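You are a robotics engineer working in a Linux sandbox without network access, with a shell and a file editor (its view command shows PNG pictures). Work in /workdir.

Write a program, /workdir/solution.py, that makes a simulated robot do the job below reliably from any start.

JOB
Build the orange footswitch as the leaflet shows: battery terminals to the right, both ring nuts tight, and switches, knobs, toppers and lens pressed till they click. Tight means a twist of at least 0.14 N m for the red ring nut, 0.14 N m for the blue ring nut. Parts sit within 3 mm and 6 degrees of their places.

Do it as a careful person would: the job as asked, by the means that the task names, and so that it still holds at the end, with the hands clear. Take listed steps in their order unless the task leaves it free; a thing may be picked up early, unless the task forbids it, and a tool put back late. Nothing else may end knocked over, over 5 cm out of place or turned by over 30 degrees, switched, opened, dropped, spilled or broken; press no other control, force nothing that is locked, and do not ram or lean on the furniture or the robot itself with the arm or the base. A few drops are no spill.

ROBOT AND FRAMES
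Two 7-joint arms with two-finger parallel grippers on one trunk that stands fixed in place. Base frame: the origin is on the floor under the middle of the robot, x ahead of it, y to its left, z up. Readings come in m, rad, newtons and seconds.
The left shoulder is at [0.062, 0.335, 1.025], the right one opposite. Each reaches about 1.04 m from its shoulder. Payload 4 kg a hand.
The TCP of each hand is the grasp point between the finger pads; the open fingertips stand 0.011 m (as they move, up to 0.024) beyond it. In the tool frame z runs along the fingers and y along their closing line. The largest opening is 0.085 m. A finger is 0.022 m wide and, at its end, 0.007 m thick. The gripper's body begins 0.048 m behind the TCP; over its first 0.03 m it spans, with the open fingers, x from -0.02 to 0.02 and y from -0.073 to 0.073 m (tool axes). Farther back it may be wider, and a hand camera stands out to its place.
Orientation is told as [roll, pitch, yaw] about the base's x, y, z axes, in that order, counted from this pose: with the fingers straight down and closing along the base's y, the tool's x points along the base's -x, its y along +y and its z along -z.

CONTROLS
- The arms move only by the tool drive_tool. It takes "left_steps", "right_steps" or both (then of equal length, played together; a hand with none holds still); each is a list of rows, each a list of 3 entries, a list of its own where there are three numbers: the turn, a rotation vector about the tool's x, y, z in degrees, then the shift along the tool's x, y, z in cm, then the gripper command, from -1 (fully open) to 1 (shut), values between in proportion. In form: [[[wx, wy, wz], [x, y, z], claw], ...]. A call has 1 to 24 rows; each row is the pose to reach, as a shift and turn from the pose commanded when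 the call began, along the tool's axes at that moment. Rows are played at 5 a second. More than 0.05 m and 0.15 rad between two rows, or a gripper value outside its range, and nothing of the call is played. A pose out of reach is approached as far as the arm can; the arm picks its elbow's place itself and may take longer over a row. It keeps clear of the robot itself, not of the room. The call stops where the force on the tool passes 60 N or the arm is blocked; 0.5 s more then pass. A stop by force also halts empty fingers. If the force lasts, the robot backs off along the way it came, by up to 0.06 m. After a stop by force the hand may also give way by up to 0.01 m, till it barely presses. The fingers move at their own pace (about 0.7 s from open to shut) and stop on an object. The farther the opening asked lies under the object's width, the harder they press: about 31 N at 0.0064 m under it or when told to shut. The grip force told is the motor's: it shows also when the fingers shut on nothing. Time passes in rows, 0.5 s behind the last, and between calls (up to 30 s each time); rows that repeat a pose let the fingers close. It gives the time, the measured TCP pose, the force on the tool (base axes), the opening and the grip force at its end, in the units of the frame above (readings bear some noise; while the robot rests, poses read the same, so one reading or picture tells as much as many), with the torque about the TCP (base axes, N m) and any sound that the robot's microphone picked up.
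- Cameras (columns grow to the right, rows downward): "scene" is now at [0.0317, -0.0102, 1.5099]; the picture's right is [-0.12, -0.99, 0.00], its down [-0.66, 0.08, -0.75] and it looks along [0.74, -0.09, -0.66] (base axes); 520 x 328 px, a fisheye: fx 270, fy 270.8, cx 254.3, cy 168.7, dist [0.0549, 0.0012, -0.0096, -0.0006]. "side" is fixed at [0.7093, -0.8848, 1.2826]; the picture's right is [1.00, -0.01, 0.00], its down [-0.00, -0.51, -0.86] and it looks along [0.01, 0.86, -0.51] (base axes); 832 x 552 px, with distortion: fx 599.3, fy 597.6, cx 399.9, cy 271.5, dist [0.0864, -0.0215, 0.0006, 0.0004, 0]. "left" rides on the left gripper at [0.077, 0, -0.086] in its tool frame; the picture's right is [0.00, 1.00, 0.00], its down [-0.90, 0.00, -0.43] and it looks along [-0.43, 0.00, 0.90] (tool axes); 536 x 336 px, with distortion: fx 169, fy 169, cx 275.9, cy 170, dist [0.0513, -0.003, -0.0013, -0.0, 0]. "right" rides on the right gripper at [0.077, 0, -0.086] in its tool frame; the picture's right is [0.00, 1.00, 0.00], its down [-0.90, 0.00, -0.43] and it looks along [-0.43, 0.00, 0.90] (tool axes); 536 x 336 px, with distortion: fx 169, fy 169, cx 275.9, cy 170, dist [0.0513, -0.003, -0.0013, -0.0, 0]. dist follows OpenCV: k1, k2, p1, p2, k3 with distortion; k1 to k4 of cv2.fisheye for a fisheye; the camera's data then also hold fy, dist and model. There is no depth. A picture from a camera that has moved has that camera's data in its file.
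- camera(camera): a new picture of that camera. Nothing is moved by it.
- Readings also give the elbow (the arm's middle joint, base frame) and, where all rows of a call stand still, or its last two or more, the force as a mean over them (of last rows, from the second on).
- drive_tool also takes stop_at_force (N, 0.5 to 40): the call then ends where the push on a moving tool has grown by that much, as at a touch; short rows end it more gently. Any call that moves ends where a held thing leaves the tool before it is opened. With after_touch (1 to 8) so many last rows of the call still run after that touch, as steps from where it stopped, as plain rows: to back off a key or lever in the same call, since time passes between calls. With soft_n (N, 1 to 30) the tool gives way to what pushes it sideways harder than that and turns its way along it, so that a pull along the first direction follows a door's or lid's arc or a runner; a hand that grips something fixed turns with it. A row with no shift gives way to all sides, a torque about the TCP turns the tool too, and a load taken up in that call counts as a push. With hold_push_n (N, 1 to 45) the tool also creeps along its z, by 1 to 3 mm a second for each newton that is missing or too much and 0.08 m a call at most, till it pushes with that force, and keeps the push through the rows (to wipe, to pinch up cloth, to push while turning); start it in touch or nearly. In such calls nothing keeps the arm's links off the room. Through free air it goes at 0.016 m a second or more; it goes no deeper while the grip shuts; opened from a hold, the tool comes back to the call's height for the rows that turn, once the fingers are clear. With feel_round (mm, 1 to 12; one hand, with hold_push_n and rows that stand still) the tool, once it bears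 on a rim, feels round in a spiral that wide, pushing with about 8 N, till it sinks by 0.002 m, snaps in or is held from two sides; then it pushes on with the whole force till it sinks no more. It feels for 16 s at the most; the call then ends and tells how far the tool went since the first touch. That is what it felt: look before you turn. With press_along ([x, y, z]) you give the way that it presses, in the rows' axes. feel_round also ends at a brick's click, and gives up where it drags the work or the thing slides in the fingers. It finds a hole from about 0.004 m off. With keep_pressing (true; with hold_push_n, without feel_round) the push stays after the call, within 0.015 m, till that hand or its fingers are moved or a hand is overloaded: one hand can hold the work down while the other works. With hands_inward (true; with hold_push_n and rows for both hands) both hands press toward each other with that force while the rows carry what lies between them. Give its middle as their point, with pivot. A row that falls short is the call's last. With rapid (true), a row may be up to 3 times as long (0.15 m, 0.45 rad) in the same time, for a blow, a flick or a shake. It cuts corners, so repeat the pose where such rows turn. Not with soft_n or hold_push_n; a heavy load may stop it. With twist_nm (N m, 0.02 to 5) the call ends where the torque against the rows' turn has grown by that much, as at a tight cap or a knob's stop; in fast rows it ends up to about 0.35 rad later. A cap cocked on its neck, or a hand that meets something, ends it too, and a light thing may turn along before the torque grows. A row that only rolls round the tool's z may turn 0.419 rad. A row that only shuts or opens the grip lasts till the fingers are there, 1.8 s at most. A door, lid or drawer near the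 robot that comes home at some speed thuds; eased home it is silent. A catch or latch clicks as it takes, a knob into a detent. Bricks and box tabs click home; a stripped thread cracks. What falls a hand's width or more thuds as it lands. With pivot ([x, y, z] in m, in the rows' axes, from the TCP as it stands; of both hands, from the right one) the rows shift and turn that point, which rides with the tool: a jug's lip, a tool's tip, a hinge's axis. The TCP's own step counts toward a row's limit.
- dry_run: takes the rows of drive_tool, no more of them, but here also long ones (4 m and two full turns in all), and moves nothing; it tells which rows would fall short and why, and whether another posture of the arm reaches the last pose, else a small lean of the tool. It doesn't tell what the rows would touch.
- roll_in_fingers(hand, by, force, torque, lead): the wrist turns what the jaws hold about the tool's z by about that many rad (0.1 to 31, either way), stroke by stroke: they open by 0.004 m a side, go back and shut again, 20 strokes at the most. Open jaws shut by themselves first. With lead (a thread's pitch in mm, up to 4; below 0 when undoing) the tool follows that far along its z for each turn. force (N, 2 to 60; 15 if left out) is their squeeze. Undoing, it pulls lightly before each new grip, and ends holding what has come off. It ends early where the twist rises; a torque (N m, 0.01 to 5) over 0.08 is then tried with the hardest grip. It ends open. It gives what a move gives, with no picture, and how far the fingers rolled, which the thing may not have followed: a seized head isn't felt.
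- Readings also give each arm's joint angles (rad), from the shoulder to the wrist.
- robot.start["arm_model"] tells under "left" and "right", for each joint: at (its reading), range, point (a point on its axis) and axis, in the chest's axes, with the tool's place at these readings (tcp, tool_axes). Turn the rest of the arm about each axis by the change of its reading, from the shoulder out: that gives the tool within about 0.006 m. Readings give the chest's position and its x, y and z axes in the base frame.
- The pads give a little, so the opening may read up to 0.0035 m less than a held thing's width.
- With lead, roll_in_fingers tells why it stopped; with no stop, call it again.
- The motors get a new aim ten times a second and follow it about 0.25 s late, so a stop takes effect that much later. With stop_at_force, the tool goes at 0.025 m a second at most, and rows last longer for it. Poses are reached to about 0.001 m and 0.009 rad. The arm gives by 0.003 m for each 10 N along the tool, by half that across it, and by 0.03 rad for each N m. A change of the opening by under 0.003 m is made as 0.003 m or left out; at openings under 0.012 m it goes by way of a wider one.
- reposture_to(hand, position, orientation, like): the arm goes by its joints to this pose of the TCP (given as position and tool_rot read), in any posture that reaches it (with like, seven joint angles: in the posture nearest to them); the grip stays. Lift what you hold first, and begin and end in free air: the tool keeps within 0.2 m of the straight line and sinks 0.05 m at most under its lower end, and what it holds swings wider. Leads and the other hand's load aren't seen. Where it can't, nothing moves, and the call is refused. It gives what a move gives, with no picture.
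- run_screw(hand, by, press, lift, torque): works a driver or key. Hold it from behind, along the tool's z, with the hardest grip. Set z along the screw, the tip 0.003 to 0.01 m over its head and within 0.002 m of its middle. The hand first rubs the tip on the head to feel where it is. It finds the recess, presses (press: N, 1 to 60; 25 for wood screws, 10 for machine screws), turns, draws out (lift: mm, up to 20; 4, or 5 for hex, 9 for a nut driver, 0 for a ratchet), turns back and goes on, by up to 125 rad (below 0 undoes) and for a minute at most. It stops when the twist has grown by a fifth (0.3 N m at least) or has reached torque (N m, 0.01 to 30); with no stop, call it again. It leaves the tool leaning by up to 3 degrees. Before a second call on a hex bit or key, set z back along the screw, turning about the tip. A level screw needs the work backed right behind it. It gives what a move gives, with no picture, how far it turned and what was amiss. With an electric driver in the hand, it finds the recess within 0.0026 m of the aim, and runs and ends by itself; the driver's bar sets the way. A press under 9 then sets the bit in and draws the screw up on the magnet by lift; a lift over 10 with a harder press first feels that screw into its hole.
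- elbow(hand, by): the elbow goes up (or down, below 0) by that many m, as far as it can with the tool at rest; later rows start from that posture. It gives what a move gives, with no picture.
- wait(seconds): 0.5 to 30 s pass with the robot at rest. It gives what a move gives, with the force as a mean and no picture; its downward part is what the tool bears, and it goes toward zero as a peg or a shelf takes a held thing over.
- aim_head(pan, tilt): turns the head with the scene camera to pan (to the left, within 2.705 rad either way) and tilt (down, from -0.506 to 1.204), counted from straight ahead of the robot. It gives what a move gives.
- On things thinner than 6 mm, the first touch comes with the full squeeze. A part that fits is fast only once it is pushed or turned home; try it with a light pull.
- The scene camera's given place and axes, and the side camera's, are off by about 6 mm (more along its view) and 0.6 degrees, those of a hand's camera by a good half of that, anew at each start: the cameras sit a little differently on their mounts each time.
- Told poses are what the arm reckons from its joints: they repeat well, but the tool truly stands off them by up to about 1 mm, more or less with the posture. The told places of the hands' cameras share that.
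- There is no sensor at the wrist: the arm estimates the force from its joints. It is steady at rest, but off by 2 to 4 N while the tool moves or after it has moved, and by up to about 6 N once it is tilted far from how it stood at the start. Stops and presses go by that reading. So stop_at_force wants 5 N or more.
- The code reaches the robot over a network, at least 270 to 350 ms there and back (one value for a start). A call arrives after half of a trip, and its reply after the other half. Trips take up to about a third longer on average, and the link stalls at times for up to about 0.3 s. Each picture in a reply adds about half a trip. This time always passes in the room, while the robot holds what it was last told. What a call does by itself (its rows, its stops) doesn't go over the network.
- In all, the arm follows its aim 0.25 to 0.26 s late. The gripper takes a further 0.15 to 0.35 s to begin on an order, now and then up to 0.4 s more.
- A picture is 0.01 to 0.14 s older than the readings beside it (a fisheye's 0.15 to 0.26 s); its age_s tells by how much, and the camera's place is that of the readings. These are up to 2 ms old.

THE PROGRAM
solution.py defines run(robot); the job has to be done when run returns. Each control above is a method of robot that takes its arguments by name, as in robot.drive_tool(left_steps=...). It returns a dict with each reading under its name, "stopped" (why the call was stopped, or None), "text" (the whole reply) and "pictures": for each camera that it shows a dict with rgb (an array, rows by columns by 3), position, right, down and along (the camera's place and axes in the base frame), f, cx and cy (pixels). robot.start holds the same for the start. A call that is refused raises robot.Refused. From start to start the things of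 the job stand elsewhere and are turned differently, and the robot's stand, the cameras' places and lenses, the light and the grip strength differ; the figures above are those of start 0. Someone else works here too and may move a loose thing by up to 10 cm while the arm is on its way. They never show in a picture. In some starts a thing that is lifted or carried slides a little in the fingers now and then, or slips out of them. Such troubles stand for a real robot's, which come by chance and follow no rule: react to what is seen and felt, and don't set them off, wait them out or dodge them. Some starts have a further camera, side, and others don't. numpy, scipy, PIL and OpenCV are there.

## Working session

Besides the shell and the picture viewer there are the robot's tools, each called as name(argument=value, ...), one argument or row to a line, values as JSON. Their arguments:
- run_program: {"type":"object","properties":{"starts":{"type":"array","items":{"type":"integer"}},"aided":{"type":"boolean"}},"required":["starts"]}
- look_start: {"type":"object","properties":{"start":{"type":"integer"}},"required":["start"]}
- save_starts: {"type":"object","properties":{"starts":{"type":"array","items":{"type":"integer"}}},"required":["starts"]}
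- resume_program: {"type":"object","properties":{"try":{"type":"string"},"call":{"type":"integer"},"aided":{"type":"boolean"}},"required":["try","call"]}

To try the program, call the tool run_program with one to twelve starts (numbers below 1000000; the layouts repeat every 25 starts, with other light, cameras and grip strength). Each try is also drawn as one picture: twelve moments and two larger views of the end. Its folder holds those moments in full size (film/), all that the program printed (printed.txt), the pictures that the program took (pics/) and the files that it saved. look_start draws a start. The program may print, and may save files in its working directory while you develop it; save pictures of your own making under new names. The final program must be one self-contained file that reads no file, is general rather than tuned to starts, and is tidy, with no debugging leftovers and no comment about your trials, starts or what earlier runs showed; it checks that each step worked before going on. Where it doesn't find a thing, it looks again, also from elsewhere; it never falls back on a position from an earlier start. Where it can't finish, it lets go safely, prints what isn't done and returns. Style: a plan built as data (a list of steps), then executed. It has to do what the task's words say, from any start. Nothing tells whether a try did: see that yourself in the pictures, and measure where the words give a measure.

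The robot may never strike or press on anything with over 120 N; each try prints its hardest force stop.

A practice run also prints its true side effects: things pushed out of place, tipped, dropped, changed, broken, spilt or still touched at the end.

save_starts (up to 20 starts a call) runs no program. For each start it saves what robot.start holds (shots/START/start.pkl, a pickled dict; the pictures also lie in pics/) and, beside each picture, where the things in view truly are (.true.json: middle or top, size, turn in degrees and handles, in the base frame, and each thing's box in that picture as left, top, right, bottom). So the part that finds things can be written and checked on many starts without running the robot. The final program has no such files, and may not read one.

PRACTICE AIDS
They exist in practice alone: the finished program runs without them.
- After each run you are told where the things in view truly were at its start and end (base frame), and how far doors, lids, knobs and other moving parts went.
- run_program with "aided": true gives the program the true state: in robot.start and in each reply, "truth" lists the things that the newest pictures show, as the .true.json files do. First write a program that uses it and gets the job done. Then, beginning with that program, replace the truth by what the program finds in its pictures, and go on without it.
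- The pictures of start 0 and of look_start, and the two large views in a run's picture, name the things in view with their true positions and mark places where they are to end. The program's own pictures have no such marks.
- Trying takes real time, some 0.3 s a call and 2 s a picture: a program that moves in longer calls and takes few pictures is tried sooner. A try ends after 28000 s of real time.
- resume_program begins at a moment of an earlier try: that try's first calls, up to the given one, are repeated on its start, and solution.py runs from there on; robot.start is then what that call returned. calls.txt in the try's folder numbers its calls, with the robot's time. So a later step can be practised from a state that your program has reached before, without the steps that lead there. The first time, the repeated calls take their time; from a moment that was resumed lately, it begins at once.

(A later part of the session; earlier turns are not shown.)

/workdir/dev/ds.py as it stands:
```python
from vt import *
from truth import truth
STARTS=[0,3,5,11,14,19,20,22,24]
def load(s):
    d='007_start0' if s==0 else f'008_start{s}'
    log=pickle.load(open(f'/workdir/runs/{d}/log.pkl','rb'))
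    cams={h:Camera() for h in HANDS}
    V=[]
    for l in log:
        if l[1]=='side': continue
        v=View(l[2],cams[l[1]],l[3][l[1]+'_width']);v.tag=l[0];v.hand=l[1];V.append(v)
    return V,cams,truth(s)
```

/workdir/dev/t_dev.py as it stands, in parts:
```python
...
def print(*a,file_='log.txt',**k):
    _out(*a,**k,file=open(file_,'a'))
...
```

```bash
cd /workdir/runs; for s in 016_start102 017_start103 017_start106 017_start112 017_start114 017_start119; do echo "### $s"; sed -n '/===== 4/,/===== 5/p' $s/log.txt | grep -av "survey\|^plate\|^above\|^touch\|^hover 0.[6-9]" | cut -c1-135 | sed 's/examine cover/ex/; s/TRUE orange footswitch cover/T/; s/truth orange footswitch cover/t/'; done
```

```text
### 016_start102
===== 4 cover call 190 clock 419.3 real 405 cpu 21
ex 2 0.98 (0.8893,-0.0945,0.7649) up [-0.  0.  1.] yaw 86
   TRUE orange cover [ 0.3 -0.5  0.9] tilt 0 0.0 yaw 85.0 85.9 [0.745, 0.784]
plan cost 17.0 14.1
move right (0.885,-0.100,0.779) 266/22/21 (0.598,-0.095,0.791) 90/22/0 False
hover 1.01 (0.8893,-0.0945,0.7649) up [-0.  0.  1.] yaw 86 [ 0. -0.  0.]
wrong width 64.8
ex 2 0.98 (0.8891,-0.0941,0.7649) up [-0.  0.  1.] yaw 84
   TRUE orange cover [ 0.1 -0.1  0.9] tilt 0 0.0 yaw 83.0 83.9 [0.745, 0.784]
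plan cost 10.7 17.4
move right (0.885,-0.110,0.778) 264/52/14 (0.598,-0.118,0.790) 270/52/0 False
hover 1.01 (0.8891,-0.0941,0.7649) up [-0.  0.  1.] yaw 84 [ 0. -0.  0.]
in hand 0.96 0.97 [ 0.6 -0.1  0.6] [ 0.3 -0.7 -0.2] 58.0
   truth orange cover [-0.3 -0.5  1.1] tilt 1 0.8 yaw 91.0 90.4
ex 2 1.02 (0.5991,-0.1007,0.7769) up [-0.  0.  1.] yaw 90
   TRUE orange cover [ 0.1 -0.7  0.9] tilt 0 0.0 yaw 90.0 90.4 [0.757, 0.796]
plan cost 0.9 0.1
move right (0.599,-0.101,0.789) 270/0/0 (0.696,-0.101,0.792) 90/0/0 True
hover 1.01 (0.5991,-0.1007,0.7769) up [-0.  0.  1.] yaw 90 [ 0. -0.  0.]
in hand 1.02 1.03 [ 0.8 -0.   0.4] [0.1 0.3 0.1] 58.0
   truth orange cover [-0.7 -0.5  0.8] tilt 1 0.2 yaw -90.0 -89.6
mounted 0.95 0.97 [0.1 0.6 2.1] [-0.9  0.6  0.1]
   TRUE orange cover [-0.8 -0.9  0.5] tilt 0 0.0 yaw -90.0 -89.9 [0.761, 0.8]
===== 5 washer call 247 clock 541.0 real 501 cpu 24
### 017_start103
===== 4 cover call 172 clock 371.7 real 453 cpu 20
ex 2 1.0 (0.7972,0.1434,0.7768) up [-0. -0.  1.] yaw -102
   TRUE orange cover [ 0.2 -0.6  0.8] tilt 0 0.0 yaw -101.0 -101.5 [0.757, 0.796]
plan cost 2.0 1.0
move left (0.796,0.145,0.790) 78/7/-7 (0.696,0.001,0.793) 90/7/0 True
hover 1.0 (0.7972,0.1434,0.7768) up [-0. -0.  1.] yaw -102 [ 0. -0.  0.]
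wrong width 60.5
ex 2 0.99 (0.7958,0.1434,0.7768) up [-0. -0.  1.] yaw -102
   TRUE orange cover [-0.2 -0.6  0.8] tilt 0 0.0 yaw -101.0 -101.6 [0.757, 0.796]
plan cost 2.3 1.3
move left (0.795,0.145,0.790) 258/-7/7 (0.696,0.001,0.793) 270/-7/0 True
wrong width 60.5
ex 2 1.01 (0.7963,0.1434,0.7768) up [-0. -0.  1.] yaw -101
   TRUE orange cover [ 0.3 -0.6  0.8] tilt 0 0.0 yaw -101.0 -101.3 [0.757, 0.796]
plan cost 16.9 1.1
move left (0.795,0.145,0.790) 79/7/-7 (0.696,0.001,0.793) 90/7/0 True
hover 1.0 (0.7963,0.1434,0.7768) up [-0. -0.  1.] yaw -101 [0. 0. 0.]
wrong width 60.5
ex 2 0.99 (0.7957,0.1431,0.7768) up [-0. -0.  1.] yaw -101
   TRUE orange cover [-0.3 -0.9  0.8] tilt 0 0.0 yaw -101.0 -101.4 [0.757, 0.796]
plan cost 17.3 1.3
move left (0.795,0.145,0.790) 259/-7/7 (0.696,0.001,0.793) 270/-7/0 True
wrong width 60.5
ex 2 1.01 (0.7950,0.1435,0.7768) up [-0. -0.  1.] yaw -101
   TRUE orange cover [-0.  -0.5  0.8] tilt 0 0.0 yaw -101.0 -100.8 [0.757, 0.796]
plan cost 4.7 16.7
move right (0.791,0.131,0.791) 259/42/7 (0.598,0.026,0.791) 270/42/0 False
hover 1.02 (0.7942,0.1437,0.7768) up [-0. -0.  1.] yaw -101 [-0.7  0.2  0. ]
in hand 0.86 0.9 [-0.5 -0.1  1.5] [ 0.  -2.3 -0.1] 57.9
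   truth orange cover [-1.3  2.3  0.7] tilt 11 2.1 yaw -90.0 -89.9
ex 2 0.99 (0.5986,0.0352,0.7768) up [-0.  0.  1.] yaw -90
   TRUE orange cover [-0.4 -0.8  0.8] tilt 0 0.0 yaw -90.0 -89.8 [0.757, 0.796]
plan cost 0.6 4.2
move right (0.599,0.032,0.791) 90/-14/0 (0.696,-0.004,0.794) 90/-14/0 True
hover 1.03 (0.5988,0.0351,0.7768) up [-0.  0.  1.] yaw -90 [ 0.2 -0.   0. ]
in hand 1.03 1.03 [ 0.1 -0.1 -0.3] [-0.   0.2 -0.1] 57.9
   truth orange cover [-0.6 -1.   0.8] tilt 0 0.3 yaw -90.0 -90.1
mounted 0.91 0.93 [ 0.5 -0.1  2.1] [-0.4  0.  -0.2]
   TRUE orange cover [-0.3 -0.5  0.3] tilt 0 0.0 yaw -90.0 -89.9 [0.761, 0.8]
===== 5 washer call 298 clock 652.4 real 663 cpu 26
### 017_start106
===== 4 cover call 183 clock 413.3 real 476 cpu 21
ex 2 1.0 (0.8510,0.1034,0.7713) up [-0.    0.24  0.97] yaw 89
   TRUE orange cover [-0.  -0.6  0.3] tilt 14 13.7 yaw 89.0 89.2 [0.745, 0.797]
ex 3 0.99 (0.8508,0.1035,0.7713) up [-0.    0.24  0.97] yaw 89
   TRUE orange cover [-0.2 -0.5  0.3] tilt 14 13.7 yaw 89.0 89.2 [0.745, 0.797]
plan cost 25.3 14.1
move left (0.849,0.109,0.787) 95/21/-12 (0.598,-0.017,0.792) 270/22/0 False
hover 1.01 (0.8509,0.1035,0.7713) up [-0.    0.24  0.97] yaw 89 [ 0.1 -0.   0. ]
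wrong width 67.2
ex 2 1.02 (0.8518,0.1032,0.7710) up [-0.    0.23  0.97] yaw 90
   TRUE orange cover [-0.2 -0.8  0.1] tilt 14 13.1 yaw 90.0 90.0 [0.745, 0.797]
ex 3 1.03 (0.8520,0.1034,0.7710) up [-0.    0.23  0.97] yaw 90
   TRUE orange cover [-0.  -0.6  0.1] tilt 14 13.1 yaw 90.0 89.9 [0.745, 0.797]
plan cost 17.6 17.4
move left (0.851,0.120,0.784) 106/50/0 (0.598,0.006,0.790) 90/52/0 False
hover 1.03 (0.8518,0.1032,0.7710) up [-0.    0.23  0.97] yaw 90 [-0.2 -0.2  0. ]
wrong width 66.0
ex 2 1.02 (0.8486,0.0978,0.7722) up [0.02 0.21 0.98] yaw 96
   TRUE orange cover [-0.4 -0.2  0.2] tilt 12 12.0 yaw 96.0 96.1 [0.745, 0.799]
ex 3 1.02 (0.8488,0.0981,0.7722) up [0.02 0.21 0.98] yaw 96
   TRUE orange cover [-0.2  0.1  0.2] tilt 12 11.9 yaw 96.0 96.2 [0.745, 0.799]
plan cost 14.9 14.9
move left (0.847,0.106,0.787) 283/-30/7 (0.598,-0.002,0.792) 270/-32/0 False
wrong width 66.0
ex 2 1.03 (0.8486,0.0975,0.7723) up [0.02 0.2  0.98] yaw 97
   TRUE orange cover [-0.4 -0.5  0.3] tilt 11 11.6 yaw 98.0 97.3 [0.745, 0.8]
ex 3 1.02 (0.8485,0.0972,0.7731) up [0.03 0.19 0.98] yaw 98
   TRUE orange cover [-0.5 -0.8  1.2] tilt 11 11.0 yaw 98.0 97.6 [0.745, 0.8]
plan cost 24.7 17.4
move left (0.846,0.113,0.787) 111/49/3 (0.598,0.006,0.790) 90/52/0 False
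hover 1.01 (0.8483,0.0977,0.7731) up [0.03 0.19 0.98] yaw 98 [-0.2  0.5  0. ]
in hand 0.89 0.92 [0.9 0.1 2.1] [-0.3  0.5  0.2] 58.0
   truth orange cover [-0.1  1.1  2.8] tilt 1 0.6 yaw 90.0 89.8
ex 2 1.01 (0.5982,-0.0132,0.7771) up [-0.  0.  1.] yaw 90
   TRUE orange cover [ 0.2 -0.2  1.1] tilt 0 0.0 yaw 90.0 90.3 [0.757, 0.796]
plan cost 0.3 0.6
move right (0.598,-0.013,0.789) 270/0/0 (0.696,-0.051,0.793) 90/0/0 True
in hand 0.96 0.97 [-0.1 -0.1  0.9] [ 0.   0.3 -0.1] 58.0
   truth orange cover [ 0.5 -0.2  1.5] tilt 0 0.6 yaw -90.0 -89.5
mounted 0.85 0.88 [ 0.5 -0.4  2.5] [ 0.   0.4 -0. ]
   TRUE orange cover [-0.5 -0.6  0.9] tilt 0 0.0 yaw -90.0 -89.7 [0.761, 0.8]
===== 5 washer call 298 clock 683.7 real 698 cpu 29
### 017_start112
===== 4 cover call 167 clock 376.4 real 486 cpu 21
ex 2 0.99 (0.8625,0.1092,0.7717) up [-0.    0.22  0.98] yaw 85
   TRUE orange cover [-0.5  0.2  1.7] tilt 13 12.7 yaw 85.0 85.2 [0.745, 0.796]
ex 3 0.99 (0.8625,0.1091,0.7716) up [-0.01  0.22  0.98] yaw 85
   TRUE orange cover [-0.4  0.1  1.6] tilt 13 12.8 yaw 85.0 85.2 [0.745, 0.796]
plan cost 25.0 16.1
move left (0.861,0.121,0.786) 97/41/-10 (0.598,0.002,0.791) 90/42/0 False
hover 1.01 (0.8625,0.1091,0.7716) up [-0.01  0.22  0.98] yaw 85 [-0. -0.  0.]
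wrong width 61.1
ex 2 1.01 (0.8661,0.1078,0.7646) up [ 0.   -0.03  1.  ] yaw 97
   TRUE orange cover [ 1.1 -0.2  0.7] tilt 0 1.6 yaw 96.0 96.6 [0.745, 0.784]
plan cost 14.3 14.3
move left (0.862,0.113,0.779) 276/-22/16 (0.598,-0.017,0.792) 90/-22/0 False
wrong width 62.7
ex 2 0.99 (0.8651,0.1072,0.7663) up [ 0.01 -0.01  1.  ] yaw 97
   TRUE orange cover [0.1 0.2 2.3] tilt 0 0.7 yaw 96.0 96.5 [0.745, 0.784]
plan cost 25.2 13.8
move left (0.861,0.110,0.782) 96/13/-21 (0.598,-0.015,0.791) 270/14/0 False
hover 1.01 (0.8651,0.1072,0.7663) up [ 0.01 -0.01  1.  ] yaw 97 [-0. -0.  0.]
wrong width 62.4
ex 2 1.01 (0.8664,0.1077,0.7647) up [ 0.   -0.03  1.  ] yaw 97
   TRUE orange cover [ 0.4 -0.3  0.7] tilt 0 1.6 yaw 97.0 97.0 [0.745, 0.784]
plan cost 29.0 13.5
move left (0.862,0.107,0.782) 277/0/23 (0.598,-0.011,0.789) 90/0/0 False
hover 1.02 (0.8665,0.1077,0.7647) up [ 0.   -0.03  1.  ] yaw 97 [0. 0. 0.]
  call 217 stopped in row 1 (left hand): the held thing left the tool; the commanded pose is now the measured one []
wrong width 3.8
ex 2 0.81 (0.8922,0.1234,0.7739) up [0. 1. 0.] yaw 97
   TRUE orange cover [-10.8  13.4   9.9] tilt 0 90.0 yaw 97.0 96.8 [0.745, 0.784]
Setback with the cover: no way to move the cover was found
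ex 2 0.95 (0.9031,0.1100,0.7651) up [-0.  0.  1.] yaw 97
   TRUE orange cover [0.1 0.  1.1] tilt 0 0.0 yaw 97.0 96.5 [0.745, 0.784]
plan cost 32.0 14.4
move left (0.898,0.115,0.779) 97/22/-21 (0.598,-0.017,0.792) 270/22/0 False
hover 1.02 (0.9031,0.1101,0.7651) up [-0.  0.  1.] yaw 97 [0. 0. 0.]
wrong width 64.6
ex 2 0.96 (0.9033,0.1099,0.7651) up [-0.  0.  1.] yaw 98
   TRUE orange cover [ 0.3 -0.1  1.1] tilt 0 0.0 yaw 98.0 98.1 [0.745, 0.784]
plan cost 33.0 14.4
move left (0.898,0.115,0.779) 278/-22/21 (0.598,-0.017,0.792) 90/-22/0 False
wrong width 64.6
ex 2 0.96 (0.9032,0.1088,0.7651) up [-0.  0.  1.] yaw 100
   TRUE orange cover [ 0.2 -0.2  1.1] tilt 0 0.0 yaw 101.0 100.4 [0.745, 0.784]
plan cost 25.8 17.8
move left (0.897,0.125,0.778) 100/52/-14 (0.598,0.006,0.790) 90/52/0 False
in hand 0.93 0.95 [0.5 0.  1.4] [-0.3 -1.1  0.1] 57.9
   truth orange cover [0.6 0.2 1.3] tilt 1 1.1 yaw 90.0 89.6
ex 2 1.02 (0.5988,-0.0121,0.7771) up [-0.  0.  1.] yaw 90
   TRUE orange cover [ 0.8 -0.1  1.1] tilt 0 0.0 yaw 90.0 90.2 [0.757, 0.796]
plan cost 0.2 0.7
move right (0.599,-0.012,0.789) 270/0/0 (0.696,-0.051,0.793) 90/0/0 True
hover 1.01 (0.5987,-0.0129,0.7771) up [-0.  0.  1.] yaw 90 [-0.1 -0.8  0. ]
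in hand 0.99 1.0 [-0.1 -0.1  0.2] [ 0.   0.7 -0.2] 57.9
   truth orange cover [ 0.8 -1.   0.9] tilt 0 0.7 yaw -90.0 -89.5
mounted 0.89 0.93 [0.4 1.3 2.1] [-0.4  0.5  0.1]
   TRUE orange cover [-0.3 -2.1  1.1] tilt 0 0.0 yaw -90.0 -89.6 [0.761, 0.8]
===== 5 washer call 324 clock 725.6 real 757 cpu 35
### 017_start114
===== 4 cover call 233 clock 550.5 real 558 cpu 33
ex 2 1.03 (0.8387,-0.0079,0.7731) up [-0.02 -0.26  0.96] yaw -85
   TRUE orange cover [-0.3  0.1 -0.9] tilt 15 15.3 yaw -85.0 -85.2 [0.745, 0.802]
ex 3 1.02 (0.8386,-0.0079,0.7731) up [-0.02 -0.26  0.96] yaw -85
   TRUE orange cover [-0.4  0.1 -0.9] tilt 15 15.2 yaw -85.0 -85.3 [0.745, 0.802]
plan cost 16.0 15.6
move left (0.837,0.004,0.788) 108/39/-1 (0.598,-0.047,0.791) 90/42/0 False
hover 1.02 (0.8403,-0.0083,0.7731) up [-0.02 -0.26  0.96] yaw -85 [ 1.6 -0.4  0. ]
wrong width 64.4
ex 2 0.94 (0.8418,-0.0100,0.7739) up [-0.05 -0.19  0.98] yaw -79
   TRUE orange cover [-0.1 -1.  -0.1] tilt 12 11.1 yaw -79.0 -79.3 [0.745, 0.802]
ex 3 0.95 (0.8421,-0.0090,0.7740) up [-0.05 -0.19  0.98] yaw -79
   TRUE orange cover [0.1 0.  0.1] tilt 12 11.4 yaw -79.0 -79.0 [0.745, 0.802]
plan cost 14.9 14.7
move left (0.839,-0.001,0.789) 288/-29/8 (0.598,-0.051,0.792) 270/-32/0 False
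wrong width 66.9
ex 2 1.0 (0.8427,-0.0094,0.7735) up [-0.04 -0.2   0.98] yaw -79
   TRUE orange cover [ 0.7  0.6 -0.5] tilt 12 11.6 yaw -79.0 -79.0 [0.745, 0.802]
ex 3 1.0 (0.8423,-0.0094,0.7741) up [-0.05 -0.19  0.98] yaw -79
   TRUE orange cover [0.3 0.6 0.1] tilt 12 11.4 yaw -79.0 -78.8 [0.745, 0.802]
plan cost 24.8 10.6
move left (0.839,-0.005,0.789) 106/19/-15 (0.696,-0.094,0.795) 90/22/0 True
hover 1.03 (0.8422,-0.0095,0.7741) up [-0.05 -0.19  0.98] yaw -79 [-0.1 -0.   0. ]
wrong width 66.4
ex 2 0.94 (0.8441,-0.0106,0.7743) up [-0.04 -0.22  0.98] yaw -78
   TRUE orange cover [ 0.1 -0.6  1.3] tilt 11 12.7 yaw -78.0 -77.6 [0.745, 0.802]
ex 3 0.98 (0.8444,-0.0094,0.7730) up [-0.04 -0.19  0.98] yaw -77
   TRUE orange cover [0.4 0.6 0.1] tilt 11 10.9 yaw -78.0 -77.4 [0.745, 0.802]
plan cost 23.4 15.8
move left (0.842,0.002,0.788) 112/39/0 (0.598,-0.047,0.791) 90/42/0 False
in hand 0.91 0.95 [ 0.5  0.1 -1.5] [-0.1  2.5  0.1] 58.0
   truth orange cover [ 0.8 -0.   0.5] tilt 2 2.7 yaw -90.0 -90.0
ex 2 0.95 (0.5985,-0.0593,0.7768) up [-0.  0.  1.] yaw -90
   TRUE orange cover [0.5 0.7 0.8] tilt 0 0.0 yaw -90.0 -90.4 [0.757, 0.796]
plan cost 0.3 0.3
move right (0.598,-0.059,0.789) 270/0/0 (0.696,-0.100,0.792) 270/0/0 True
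in hand 0.88 0.89 [ 0.   0.  -0.3] [-0.   0.7  0. ] 58.0
   truth orange cover [-0.7  0.3  0.8] tilt 0 0.5 yaw -90.0 -89.9
mounted 0.8 0.83 [ 0.4 -0.2  2.7] [-0.  -0.3 -0. ]
   TRUE orange cover [-0.9 -0.3  0.4] tilt 0 0.0 yaw -90.0 -89.8 [0.761, 0.8]
===== 5 washer call 325 clock 760.1 real 723 cpu 42
### 017_start119
===== 4 cover call 191 clock 424.3 real 462 cpu 24
ex 2 0.98 (0.8599,0.1465,0.7651) up [0. 0. 1.] yaw -90
   TRUE orange cover [-0.1 -0.5  1.2] tilt 0 0.0 yaw -90.0 -90.0 [0.745, 0.784]
plan cost 16.3 9.7
move left (0.857,0.152,0.788) 90/22/-14 (0.696,-0.044,0.795) 90/22/0 True
wrong width 61.5
ex 2 0.98 (0.8602,0.1469,0.7651) up [0. 0. 1.] yaw -90
   TRUE orange cover [ 0.2 -0.1  1.2] tilt 0 0.0 yaw -90.0 -89.6 [0.745, 0.784]
plan cost 16.3 9.7
move left (0.857,0.153,0.788) 270/-22/14 (0.696,-0.044,0.795) 270/-22/0 True
wrong width 61.5
ex 2 0.98 (0.8610,0.1470,0.7651) up [0. 0. 1.] yaw -89
   TRUE orange cover [0.  0.  1.2] tilt 0 0.0 yaw -89.0 -88.9 [0.745, 0.784]
plan cost 16.5 17.7
move left (0.858,0.163,0.784) 91/52/-14 (0.598,0.007,0.790) 90/52/0 False
wrong width 60.4
ex 2 0.99 (0.8686,0.1468,0.7640) up [-0.01  0.01  1.  ] yaw -81
   TRUE orange cover [ 0.6 -0.2 -0. ] tilt 0 0.7 yaw -82.0 -81.5 [0.745, 0.784]
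plan cost 29.0 9.7
move left (0.865,0.152,0.778) 278/-22/15 (0.696,-0.044,0.795) 270/-22/0 True
wrong width 62.7
ex 2 0.98 (0.8688,0.1472,0.7644) up [-0.01  0.    1.  ] yaw -81
   TRUE orange cover [-0.2  0.2  0.4] tilt 0 0.4 yaw -81.0 -81.2 [0.745, 0.784]
plan cost 28.9 9.7
move left (0.865,0.152,0.779) 99/22/-14 (0.696,-0.044,0.795) 90/22/0 True
wrong width 62.7
ex 2 0.98 (0.8693,0.1472,0.7639) up [-0.01 -0.    1.  ] yaw -81
   TRUE orange cover [ 1.3  0.2 -0.1] tilt 0 0.4 yaw -81.0 -81.2 [0.745, 0.784]
plan cost 28.2 13.7
move left (0.865,0.146,0.781) 279/0/21 (0.598,-0.010,0.789) 270/0/0 False
wrong width 63.2
ex 2 0.98 (0.8698,0.1470,0.7646) up [-0.01 -0.    1.  ] yaw -81
   TRUE orange cover [-0.2  0.   0.7] tilt 0 0.4 yaw -81.0 -80.8 [0.745, 0.784]
plan cost 27.4 13.7
move left (0.866,0.146,0.781) 99/0/-21 (0.598,-0.010,0.789) 90/0/0 False
hover 1.0 (0.8698,0.1470,0.7646) up [-0.01 -0.    1.  ] yaw -81 [ 0. -0.  0.]
wrong width 63.2
ex 2 0.98 (0.8696,0.1475,0.7644) up [-0.01  0.    1.  ] yaw -81
   TRUE orange cover [ 0.6 -0.5  0.5] tilt 0 0.4 yaw -81.0 -80.7 [0.745, 0.784]
plan cost 32.1 17.7
move left (0.864,0.163,0.777) 99/52/-14 (0.598,0.007,0.790) 90/52/0 False
wrong width 60.9
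Setback with the cover: the cover couldn't be got into a good grip
ex 2 0.95 (0.8805,0.1490,0.7654) up [-0.01  0.05  1.  ] yaw -73
   TRUE orange cover [ 0.5 -0.   1.4] tilt 0 2.8 yaw -73.0 -72.7 [0.745, 0.784]
plan cost 34.5 13.8
move left (0.876,0.149,0.779) 287/-7/24 (0.598,-0.008,0.790) 270/-7/0 False
wrong width 64.8
ex 2 0.95 (0.8816,0.1482,0.7652) up [-0.01  0.05  1.  ] yaw -72
   TRUE orange cover [ 0.6 -0.8  1.2] tilt 0 3.0 yaw -72.0 -72.0 [0.745, 0.784]
plan cost 38.5 9.8
move left (0.876,0.153,0.779) 107/22/-17 (0.696,-0.044,0.795) 90/22/0 True
hover 1.0 (0.8816,0.1482,0.7652) up [-0.01  0.05  1.  ] yaw -72 [ 0. -0.  0.]
wrong width 62.4
ex 2 0.99 (0.8830,0.1469,0.7649) up [-0.    0.07  1.  ] yaw -71
   TRUE orange cover [-0.  -0.1  0.9] tilt 0 4.3 yaw -71.0 -71.2 [0.745, 0.784]
ex 3 0.97 (0.8831,0.1466,0.7648) up [-0.01  0.06  1.  ] yaw -71
   TRUE orange cover [ 0.1 -0.4  0.8] tilt 0 3.3 yaw -71.0 -70.9 [0.745, 0.784]
plan cost 35.0 15.3
move left (0.878,0.154,0.779) 287/-31/11 (0.598,-0.001,0.792) 270/-32/0 False
in hand 0.93 0.99 [ 0.5 -0.  -0.1] [ 0.  -2.2  0.1] 58.0
   truth orange cover [-0.7 -0.3  0.2] tilt 2 2.0 yaw -90.0 -90.0
ex 2 0.95 (0.5974,-0.0099,0.7771) up [-0.  0.  1.] yaw -90
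   TRUE orange cover [-0.6  0.1  1.2] tilt 0 0.0 yaw -90.0 -90.2 [0.757, 0.796]
plan cost 0.2 0.3
move right (0.597,-0.010,0.789) 270/0/0 (0.696,-0.050,0.793) 270/0/0 True
in hand 0.91 0.92 [ 0.   0.  -0.4] [ 0.   0.7 -0. ] 58.0
   truth orange cover [0.2 0.4 1.6] tilt 0 0.8 yaw -90.0 -90.0
mounted 0.81 0.84 [-0.2  0.3  2.2] [ 0.1 -0.1  0. ]
   TRUE orange cover [ 0.9 -0.4  1.9] tilt 0 0.0 yaw -90.0 -90.2 [0.761, 0.8]
===== 5 washer call 409 clock 905.3 real 846 cpu 41
```

```bash
cd /workdir/runs; for s in 017_start100 017_start5 017_start109 017_start114 017_start1007 017_start101; do echo "### $s"; grep -a -B5 "Setback.*\(fingers met\|slipped\)\|wrong width 0" $s/log.txt | grep -av "plan cost" | cut -c1-135; done; cd ../dev; cat pl1.py
```

```text
### 017_start100
examine battery 3 0.79 (0.5959,0.1084,0.7655) up [-0.  0.  1.] yaw -85
   TRUE green battery [-0.  -0.7  0.2] tilt 0 0.0 yaw -85.0 -84.8 [0.757, 0.774]
move right (0.596,0.106,0.786) 95/-7/0 (0.695,-0.103,0.793) 90/-7/0 True
hover 0.91 (0.5938,0.1070,0.7655) up [-0.  0.  1.] yaw -85 [-2.2 -1.4  0. ]
Setback with the battery: the fingers met something at the battery
### 017_start5
examine blue switch 2 0.93 (0.5980,-0.0211,0.7679) up [-0.  0.  1.] yaw 21
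   TRUE blue stomp switch [-0.  -0.1  0.7] tilt 0 0.0 yaw -158.0 21.4 [0.757, 0.807]
move right (0.598,-0.021,0.789) 291/0/0 (0.696,-0.169,0.805) 180/0/0 True
hover 0.59 (0.5978,-0.0224,0.7679) up [-0.  0.  1.] yaw 21 [-0.2 -1.3  0. ]
Setback with the blue switch: the fingers met something at the blue switch
### 017_start109
examine blue switch 2 0.97 (0.6239,0.3804,0.7551) up [1. 0. 0.] yaw -18
   TRUE blue stomp switch [-3.1 -0.1  0.1] tilt 90 90.0 yaw 72.0 -17.9 [0.745, 0.766]
move left (0.624,0.380,0.771) 162/0/0 (0.596,0.270,0.783) 270/0/0 False
hover 1.01 (0.6239,0.3804,0.7551) up [1. 0. 0.] yaw -18 [-0. -0.  0.]
Setback with the blue switch: the fingers met something at the blue switch
--
examine blue switch 2 0.97 (0.6242,0.3805,0.7551) up [1. 0. 0.] yaw -18
   TRUE blue stomp switch [-2.8  0.2  0.1] tilt 90 90.0 yaw 72.0 -18.5 [0.745, 0.766]
move left (0.622,0.381,0.773) 342/-7/0 (0.596,0.267,0.785) 90/-7/0 False
hover 1.03 (0.6242,0.3805,0.7551) up [1. 0. 0.] yaw -19 [ 0. -0.  0.]
Setback with the blue switch: the fingers met something at the blue switch
--
examine card 3 0.73 (0.6806,0.1595,0.7657) up [-0.  0.  1.] yaw -90
   TRUE circuit card [-0.4 -0.5 -0.1] tilt 0 0.0 yaw -90.0 -90.1 [0.765, 0.797]
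move left (0.681,0.162,0.783) 270/-7/0 (0.695,-0.048,0.799) 270/-7/0 True
hover 0.61 (0.6806,0.1597,0.7657) up [-0.  0.  1.] yaw -90 [-0.   0.2  0. ]
Setback with the card: the card slipped in the fingers
### 017_start114
examine red switch 3 0.97 (0.7508,0.3053,0.7654) up [ 0.87  0.44 -0.21] yaw 71
   TRUE red stomp switch [ 18.2 -11.8   2.3] tilt 117 102.2 yaw 90.0 71.3 [0.738, 0.781]
move left (0.752,0.310,0.782) 187/-6/12 (0.622,0.101,0.785) 45/7/0 False
hover 0.75 (0.7508,0.3052,0.7654) up [ 0.87  0.44 -0.21] yaw 71 [-0. -0.  0.]
Setback with the red switch: the fingers met something at the red switch
### 017_start1007
examine red switch 2 0.93 (0.7520,0.3014,0.7672) up [1. 0. 0.] yaw 63
   TRUE red stomp switch [-0.6 -1.8  0.2] tilt 90 90.0 yaw -117.0 63.3 [0.757, 0.778]
move left (0.742,0.281,0.782) 243/58/0 (0.771,0.244,0.790) 270/-32/0 False
hover 0.93 (0.7520,0.3014,0.7672) up [1. 0. 0.] yaw 63 [-0. -0.  0.]
Setback with the red switch: the fingers met something at the red switch
### 017_start101
   TRUE yellow lens [-0.7 -1.6  1.2] tilt 87 90.0 yaw -54.0 -141.5 [0.743, 0.76]
move right (0.523,-0.419,0.775) 218/-32/0 (0.598,-0.239,0.781) 90/58/0 False
hover 0.81 (0.5121,-0.4278,0.7522) up [1. 0. 0.] yaw -141 [ 0.  -0.1  0. ]
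  call 510 stopped in row 1 (right hand): the held thing left the tool; the commanded pose is now the measured one []
wrong width 0.0
from ds import *
import vt
def fake_arms(py):
    rd={'chest position':[0,0,1.025]}
    for h in HANDS: rd.update({h+'_position':np.zeros(3),h+'_tool_rot':[0,0,0],h+'_width':.085,h+'_joint angles':[0]*7})
    A=[Arm(None,rd,h) for h in HANDS]
    for a in A: a.plate=pose([.696,py,.757])
    return A
NAMES={'battery':'green battery','card':'circuit card','cover':'orange cover','washer':'nylon washer','knob':'fluted knob','lens':'yellow lens'}
def tname(p): return NAMES.get(p) or p.replace('switch','stomp switch').replace('topper','switch topper')
def scene_of(s,plan,rng):
    T=truth(s);py=[t for t in T if t['name']=='circuit card'][0]['centre'][1]-0.21
    sc=Scene(pose([.696,py,.757],turn(-np.pi/2*EZ)),[Thing(st.part,st.handling.kind) for st in plan]);used=[]
    for t in sc.things:
        q=[q for q in T if q['name']==tname(t.name) and not any(q is u for u in used)][0];used.append(q);k=t.kind
        yaw=q['yaw']*DEG
        if q['tilt']<45: R=turn(yaw*EZ)
        elif 'battery' in t.name: R=turn(yaw*EZ)@turn(np.pi/2*EX)
        elif q['tilt']>170: R=turn(np.pi*EX)
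        else: R=turn((yaw+rng.integers(4)*np.pi/2)*EZ)@turn(np.pi/2*EY)
        c=np.array([k.corners.min(0),k.corners.max(0)]).mean(0);t.pose=pose(np.array(q['centre'])-R@c,R)
        if k.stand: sc.note_stand(t)
        else: t.pose=sc.ground.rest(k,t.pose)
    sc.cloth=sc.cloth.plus([box((600,830),(py*1e3+450,py*1e3+700),(0,810)),box((560,850),(py*1e3-750,py*1e3-445),(0,785))])
    return sc,py
def desc(T): 
    e=Rotation.from_matrix(T[:3,:3]@FINGERS_DOWN).as_euler('ZYX',degrees=True).round().astype(int);return f'({T[0,3]:.2f},{T[1,3]:.2f}) {e[0]%360}/{e[1]}/{e[2]}'
if __name__=='__main__':
  plan=make_plan();print([len(s.handling.tools) for s in plan],len(gripper_points(20,30)))
  for s in [int(a) for a in sys.argv[1:] if a.isdigit()]:
    sc,py=scene_of(s,plan,np.random.default_rng(s));A=fake_arms(py);t0=time.time();out=[]
    for st,t in zip(plan,sc.things):
        goal=sc.plate@pose(np.array(st.place)*MM+t.kind.middle*EZ);o=[]
        for n in range(5):
            try: m=Planner(sc,A,t,st.handling).first_move(goal,st.entry*MM,[])
            except Setback as e: o.append('NO WAY');break
            o.append(f'{m.arm.hand[0]} {desc(m.pick)}>{desc(m.place)}' if 'v' in sys.argv else m.arm.hand[0])
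            if m.final: break
            t.pose=m.place@inv(m.grip);t.pose[2,3]=sc.level-t.kind.lowest(t.pose[:3,:3])
        t.pose=goal;t.mounted=True
        if 'v' in sys.argv: print('  ',t.name,' | '.join(o))
        elif len(o)>1 or 'NO WAY' in o: out.append(t.name+':'+''.join(o))
    print(s,round(time.time()-t0),*out)
```

```bash
cd /workdir/runs; for s in 017_start100 017_start5 017_start109 017_start114; do echo "### $s"; grep -a -B3 "stop_at_force=10 .*stopped in row" $s/replies.txt | cut -c1-215 | sed 's/the force on the tool.*//' | grep -av "view" | head -12; done; echo; grep -a -B6 -A3 "slipped\|left the tool" 017_start109/replies.txt | cut -c1-250 | head -20; cd ../dev; python3 nv.py 017_start100 all battery
```

```text
### 017_start100
### 017_start5
150  right_steps=1 |t 347.8 [0.6039, -0.0288, 0.8441] [-0.002, 0.065, -1.206] [8.6, -12.6, 1.9] [1.94, 1.43, -0.22] 0.0452 0.2
152  right_steps=3 |t 349.9 [0.6042, -0.0284, 0.8443] [-0.005, 0.064, -1.21] [8.0, -13.5, 1.6] [2.11, 1.35, 0.01] 0.0333 0.0 right hand out of reach, approached as far as the arm can: row 1 (row 1: the arm would mee
153  right_steps=12 stop_at_force=10 |t 351.4 [0.6046, -0.0275, 0.8411] [0.002, 0.07, -1.203] [2.6, 0.8, -1.5] [-0.17, 0.4, 0.06] 0.0333 0.0 stopped in row 3 (right hand): 
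### 017_start109
### 017_start114
```

View /workdir/dev/a.png

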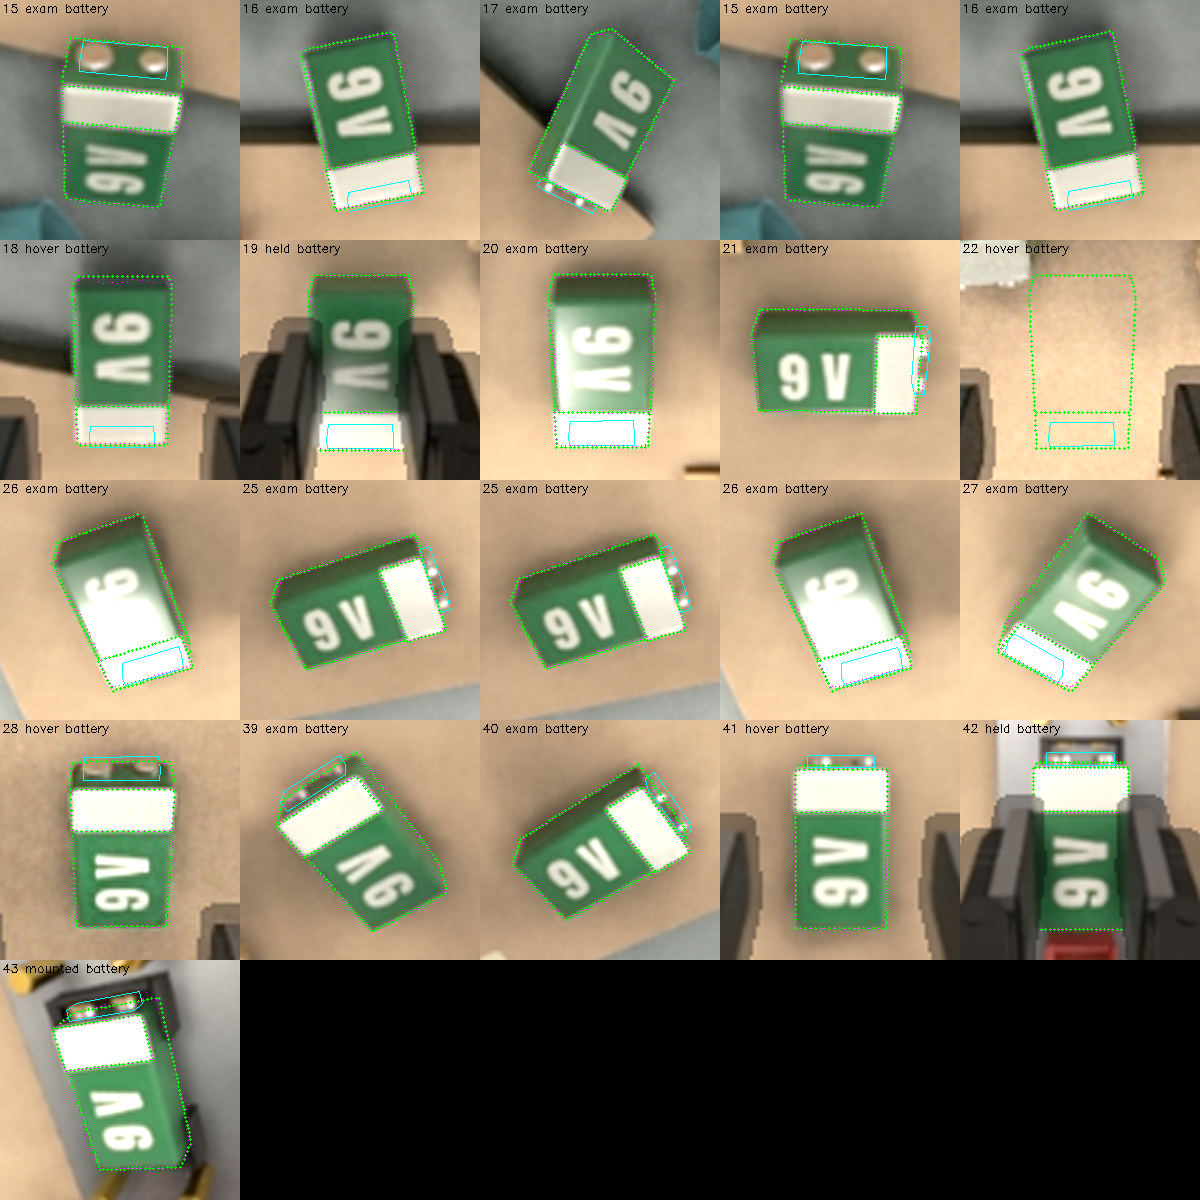

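```bash
cd /workdir/runs; show(){ echo "### $1"; grep -a -B$3 -A$4 "view $2 " $1/replies.txt | cut -c1-330 | sed 's/the force on the tool changed.*/TOUCH/; s/approached as far as the arm can//; s/_steps//'; }; show 017_start100 28 4 4; grep -a "^14[6-9]\|^15[0-4]" 017_start5/replies.txt | cut -c1-330 | sed 's/approached as far as the arm can//'; grep -an "stop_at_force=10" 017_start109/replies.txt | head -8 | cut -c1-200
```

```text
### 017_start100
91 elbow hand=left by=0.2 |t 201.7 [0.6236, 0.1712, 0.8573] [0.0, 0.002, 0.389] [-1.3, 1.4, 0.2] [-0.09, -0.1, 0.04] 0.0853 0.0 left hand out of reach, : row 1
92  left=22 |t 206.8 [0.6276, 0.1776, 0.8591] [0.0, -0.004, -2.686] [-1.7, -0.4, -1.0] [0.16, -0.34, 0.04] 0.0853 0.1
93  left=21 |t 211.8 [0.6295, 0.1845, 0.8606] [-0.002, 0.0, 0.663] [-0.8, 0.9, -0.9] [-0.1, -0.12, 0.01] 0.0853 0.2
94  right=20 |t 216.8 [0.6, 0.1036, 0.8322] [0.003, -0.147, 1.656] [2.3, -5.5, 1.9] [0.7, 0.38, 0.12] 0.0453 0.0 right hand out of reach, : row 18 (row 18: the arm would meet the other arm; short by 0.02 m and 0.0 rad)
  view 28 right (0.599,0.103,0.832) 95/-8/0
96  right=3 |t 218.8 [0.5999, 0.1033, 0.8321] [0.003, -0.148, 1.656] [2.3, -5.8, 1.9] [0.83, 0.43, 0.12] 0.0384 0.0 right hand out of reach, : row 1 (row 1: the arm would meet the other arm; short by 0.026 m and 0.017 rad)
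97  right=9 stop_at_force=10 |t 219.8 [0.5999, 0.1033, 0.8321] [0.003, -0.148, 1.656] [2.2, -5.7, 1.9] [0.81, 0.39, 0.12] 0.0384 0.0 right hand out of reach, : row 1 (row 1: the arm would meet the other arm; short by 0.004 m and 0.0 rad)
98  right=2 |t 221.0 [0.5999, 0.1012, 0.873] [0.005, -0.145, 1.651] [2.5, -8.1, -3.5] [1.01, 0.39, 0.0] 0.0384 0.1
99  right=4 stop_at_force=20 |t 222.6 [0.599, 0.1001, 0.8851] [0.014, -0.129, 1.649] [3.3, -9.5, -11.2] [0.73, 0.37, -0.03] 0.0384 0.1
146  left_steps=22 |t 335.3 [0.6204, 0.0685, 0.8559] [0.002, -0.002, -2.969] [-0.8, 1.9, -0.7] [-0.42, -0.08, -0.25] 0.0848 0.1
147  left_steps=21 |t 340.3 [0.6232, 0.081, 0.8578] [0.0, 0.0, 0.398] [-1.2, 1.6, -0.7] [-0.32, -0.14, -0.16] 0.0848 0.0
148  right_steps=17 |t 345.4 [0.6043, -0.0288, 0.8443] [-0.003, 0.066, -1.21] [7.1, -12.8, 1.5] [2.0, 1.25, -0.15] 0.0452 0.1
149 elbow hand=right by=0.2 |t 346.7 [0.6042, -0.0288, 0.8442] [-0.003, 0.066, -1.21] [6.9, -12.8, 1.7] [1.99, 1.26, -0.15] 0.0452 0.1 right hand out of reach, : row 1
150  right_steps=1 |t 347.8 [0.6039, -0.0288, 0.8441] [-0.002, 0.065, -1.206] [8.6, -12.6, 1.9] [1.94, 1.43, -0.22] 0.0452 0.2
152  right_steps=3 |t 349.9 [0.6042, -0.0284, 0.8443] [-0.005, 0.064, -1.21] [8.0, -13.5, 1.6] [2.11, 1.35, 0.01] 0.0333 0.0 right hand out of reach, : row 1 (row 1: the arm would meet the other arm; short by 0.01 m and 0.052 rad)
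153  right_steps=12 stop_at_force=10 |t 351.4 [0.6046, -0.0275, 0.8411] [0.002, 0.07, -1.203] [2.6, 0.8, -1.5] [-0.17, 0.4, 0.06] 0.0333 0.0 stopped in row 3 (right hand): the force on the tool changed by as much as was asked (hand on the other arm); the commanded pose now lies on the row's line, as far along as the tool got
154  right_steps=11 stop_at_force=20 |t 354.5 [0.6055, -0.0295, 0.8869] [-0.002, 0.039, -1.21] [3.5, 1.2, -12.8] [-1.02, 0.24, -0.33] 0.0333 0.0
50:50  left_steps=4 stop_at_force=10 |t 117.0 [0.7917, 0.3375, 0.7855] [0.002, 0.121, 2.122] [2.1, -0.2, 1.7] [-0.1, 0.37, -0.02] 0.0376 0.0
82:82  left_steps=6 stop_at_force=10 |t 191.1 [0.5973, 0.3077, 0.7843] [-0.002, -0.527, -2.576] [2.8, 0.8, 1.8] [-0.05, 0.41, 0.0] 0.0323 0.0
102:102  left_steps=11 stop_at_force=10 |t 234.8 [0.596, 0.2693, 0.7876] [0.002, -0.004, -1.984] [2.7, 1.0, 1.5] [-0.28, 0.43, 0.14] 0.0328 0.1
125:125  left_steps=5 stop_at_force=10 |t 286.8 [0.6249, 0.3801, 0.777] [0.0, 0.0, 2.829] [2.3, -1.3, 6.5] [-0.01, 0.39, 0.05] 0.0319 0.1
167:167  left_steps=6 stop_at_force=10 |t 380.6 [0.6232, 0.3814, 0.7775] [0.007, -0.124, -0.326] [0.4, -2.3, 8.0] [0.15, 0.34, 0.19] 0.0293 0.9
209:209  left_steps=6 stop_at_force=10 |t 482.8 [0.6315, 0.3775, 0.7735] [0.003, -0.385, 2.815] [-0.6, 0.4, 1.3] [-0.3, -0.04, 0.18] 0.0255 0.1
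231:231  left_steps=6 stop_at_force=10 |t 529.3 [0.5967, 0.2454, 0.776] [-0.01, 1.185, -1.59] [0.3, 0.4, -5.0] [0.46, 0.33, 0.08] 0.0328 0.1
259:259  left_steps=9 stop_at_force=10 |t 592.8 [0.6807, 0.1625, 0.7826] [0.0, -0.119, -1.574] [0.3, -0.2, 1.2] [-0.12, 0.02, 0.12] 0.0552 0.1
```

```bash
cd /workdir/runs; f(){ cut -c1-330 | sed 's/the force on the tool changed.*/TOUCH/; s/approached as far as the arm can//; s/_steps//; s/\] \[[^]]*\] \[[^]]*\] 0\./] 0./'; }; grep -a "^8[3-9] \|^9[0-1] " 017_start100/replies.txt | f; echo; grep -a "^13[89] \|^14[0-6] " 017_start5/replies.txt | f; echo; cat 01[67]*/replies.txt | grep -a "out of reach" | grep -av "^[0-9]* elbow" | sed 's/.*as far as the arm can: //; s/row [0-9]*//g; s/[0-9]\.[0-9]* m and [0-9.]* rad//' | sort | uniq -c | sort -rn | head -20; grep -ac " elbow " 01[67]*/replies.txt | tr '\n' ' '
```

```text
83  left=9 |t 181.8 [0.5985, 0.1134, 0.8027] [0.002, -0.003, -1.08] 0.0853 0.1 left hand out of reach, : row 1 (row 1: joint 7 at its end (1 is at the shoulder); short by 0.0 m and 0.14 rad)
84 elbow hand=left by=0.2 |t 183.0 [0.5987, 0.1136, 0.8029] [0.002, -0.003, -1.08] 0.0853 0.1 left hand out of reach, : row 1
85  left=2 |t 184.2 [0.5986, 0.1133, 0.8015] [0.002, -0.003, -0.864] 0.0853 0.2
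87  left=22 |t 190.2 [0.5985, 0.1133, 0.8207] [0.002, -0.001, 2.213] 0.0853 0.1
88  left=22 |t 195.7 [0.5984, 0.1129, 0.8405] [0.002, 0.0, -1.002] 0.0853 0.1
89  left=22 |t 199.6 [0.6236, 0.1703, 0.857] [0.0, 0.0, 0.387] 0.0853 0.0 left hand out of reach, : row 12 (row 12: joint 7 at its end (1 is at the shoulder); short by 0.007 m and 0.122 rad)
90  left=13 |t 200.6 [0.6237, 0.1712, 0.8574] [0.0, 0.002, 0.389] 0.0853 0.1 left hand out of reach, : row 1 (row 1: joint 7 at its end (1 is at the shoulder); short by 0.007 m and 0.14 rad)
91 elbow hand=left by=0.2 |t 201.7 [0.6236, 0.1712, 0.8573] [0.0, 0.002, 0.389] 0.0853 0.0 left hand out of reach, : row 1

138 elbow hand=left by=0.2 |t 311.1 [0.5977, -0.0152, 0.8158] [0.003, 0.0, -1.077] 0.0848 0.1 left hand out of reach, : row 1
139  left=2 |t 312.3 [0.5979, -0.016, 0.8138] [0.004, 0.0, -0.815] 0.0848 0.0
141  left=22 |t 318.4 [0.5976, -0.0162, 0.827] [0.0, 0.0, 2.259] 0.0848 0.0
142  left=22 |t 324.2 [0.598, -0.0162, 0.8418] [0.0, -0.005, -0.955] 0.0848 0.0
143  left=22 |t 327.6 [0.617, 0.0561, 0.854] [-0.002, -0.005, 0.097] 0.0848 0.1 left hand out of reach, : row 9 (row 9: joint 7 at its end (1 is at the shoulder); short by 0.004 m and 0.052 rad)
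144  left=13 |t 328.7 [0.617, 0.0563, 0.854] [-0.002, -0.005, 0.097] 0.0848 0.0 left hand out of reach, : row 1 (row 1: joint 7 at its end (1 is at the shoulder); short by 0.011 m and 0.14 rad)
145 elbow hand=left by=0.2 |t 329.9 [0.617, 0.0563, 0.854] [-0.002, -0.005, 0.097] 0.0848 0.0 left hand out of reach, : row 1
146  left=22 |t 335.3 [0.6204, 0.0685, 0.8559] [0.002, -0.002, -2.969] 0.0848 0.1

    123  (: joint 7 at its end (1 is at the shoulder); short by )
      7  (: the arm would meet the other arm; short by )
016_start102/replies.txt:30 016_start111/replies.txt:26 016_start120/replies.txt:40 017_start100/replies.txt:14 017_start1007/replies.txt:36 017_start101/replies.txt:31 017_start103/replies.txt:30 017_start106/replies.txt:26 017_start109/replies.txt:27 017_start112/replies.txt:21 017_start114/replies.txt:30 017_start119/replies.txt:30 017_start122/replies.txt:60 017_start5/replies.txt:22 
```

```bash
cd /workdir/runs; f(){ cut -c1-330 | sed 's/the force on the tool changed.*/TOUCH/; s/approached as far as the arm can//; s/_steps//; s/\] \[[^]]*\] \[[^]]*\] 0\./] 0./; s/(1 is at the shoulder)//; s/hand out of reach//'; }; grep -a "^7[0-9] \|^8[0-2] " 017_start100/replies.txt | f; python3 - <<E
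import pickle
s=pickle.load(open('/workdir/shots/0/start.pkl','rb'))
for h in('left','right'):
  print([ (j['range']) for j in s['arm_model'][h]['joints']] if 'joints' in s['arm_model'][h] else s['arm_model'][h].keys())
E
cat ../dev/kin.py | head -60; head -c 600 017_start100/calls.txt
```

```text
71  right=7 |t 149.6 [0.6206, 0.0554, 0.792] [-0.002, 0.003, -1.567] 0.0853 0.2
73  right=18 |t 154.5 [0.6167, 0.06, 0.7927] [0.0, 0.0, 3.138] 0.0853 0.1
75  right=20 |t 160.1 [0.6796, -0.501, 0.89] [-0.003, -0.002, 3.138] 0.0853 0.1
76  left=12 |t 163.3 [0.5899, 0.1087, 0.7928] [0.0, -0.002, 2.883] 0.0853 0.0
78  left=18 |t 168.2 [0.5926, 0.1031, 0.7929] [-0.002, 0.0, -1.832] 0.0853 0.3
80  left=22 |t 174.1 [0.5977, 0.1105, 0.8084] [-0.002, 0.0, 1.728] 0.0853 0.0
81  left=22 |t 179.7 [0.5984, 0.1127, 0.8031] [0.0, -0.005, -1.072] 0.0853 0.1 left , : row 22 (row 22: joint 7 at its end ; short by 0.0 m and 0.122 rad)
82  left=22 |t 180.8 [0.5983, 0.1132, 0.803] [0.002, -0.003, -1.08] 0.0853 0.1 left , : row 1 (row 1: joint 7 at its end ; short by 0.001 m and 0.14 rad)
dict_keys(['at', 'range', 'point', 'axis', 'slides', 'tcp', 'tool_axes'])
dict_keys(['at', 'range', 'point', 'axis', 'slides', 'tcp', 'tool_axes'])
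import numpy as np
from scipy.spatial.transform import Rotation as Rot
R0=np.diag([-1.,1.,-1.])
class Kin:
    def __init__(s,m,chest):
        s.at=np.array(m['at']);s.pt=np.array(m['point'])+chest;s.ax=np.array(m['axis']);s.ax/=np.linalg.norm(s.ax,axis=1,keepdims=True)
        s.tcp=np.array(m['tcp'])+chest;s.R=np.array(m['tool_axes']).T;s.rng=np.array(m['range'])
    def fk(s,q):
        R=np.eye(3);t=np.zeros(3);P=[];A=[]
        for i in range(7):
            p=R@s.pt[i]+t;a=R@s.ax[i];P.append(p);A.append(a)
            Q=Rot.from_rotvec(a*(q[i]-s.at[i])).as_matrix();R=Q@R;t=Q@(t-p)+p
        return R@s.tcp+t,R@s.R,np.array(P),np.array(A)
    def track(s,q,p,R,n=30):
        q=np.array(q,float);p0,Rr,_,_=s.fk(q);w=Rot.from_matrix(R@Rr.T).as_rotvec()
        for k in range(n+3):
            f=min(1,(k+1)/n);pt=p0+(p-p0)*f;Rt=Rot.from_rotvec(w*f).as_matrix()@Rr
            c,Rc,P,A=s.fk(q);J=np.r_[np.cross(A,c-P).T,A.T]
            e=np.r_[pt-c,Rot.from_matrix(Rt@Rc.T).as_rotvec()]
            q=q+J.T@np.linalg.solve(J@J.T+1e-4*np.eye(6),e)
        return q
1 1.5 s drive_tool
2 3.6 s drive_tool
3 8.8 s drive_tool
4 9.8 s drive_tool
5 15.0 s drive_tool
6 16.0 s drive_tool
7 17.3 s elbow
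8 18.3 s drive_tool
9 20.4 s drive_tool
10 20.7 s camera
11 24.4 s drive_tool
12 24.7 s camera
13 28.5 s drive_tool
14 28.8 s camera
15 32.5 s drive_tool
16 32.8 s camera
17 34.6 s drive_tool
18 34.9 s camera
19 37.2 s drive_tool
20 37.5 s camera
21 39.8 s drive_tool
22 40.1 s camera
23 42.3 s drive_tool
24 42.6 s camera
25 46.0 s drive_tool
26 49.6 s drive_tool
27 49.9 s camera
28 53.7 s drive_tool
29 54.0 s camera
30 57.7 s drive_tool
31 58.0 s camera
32 59.7 s d
```

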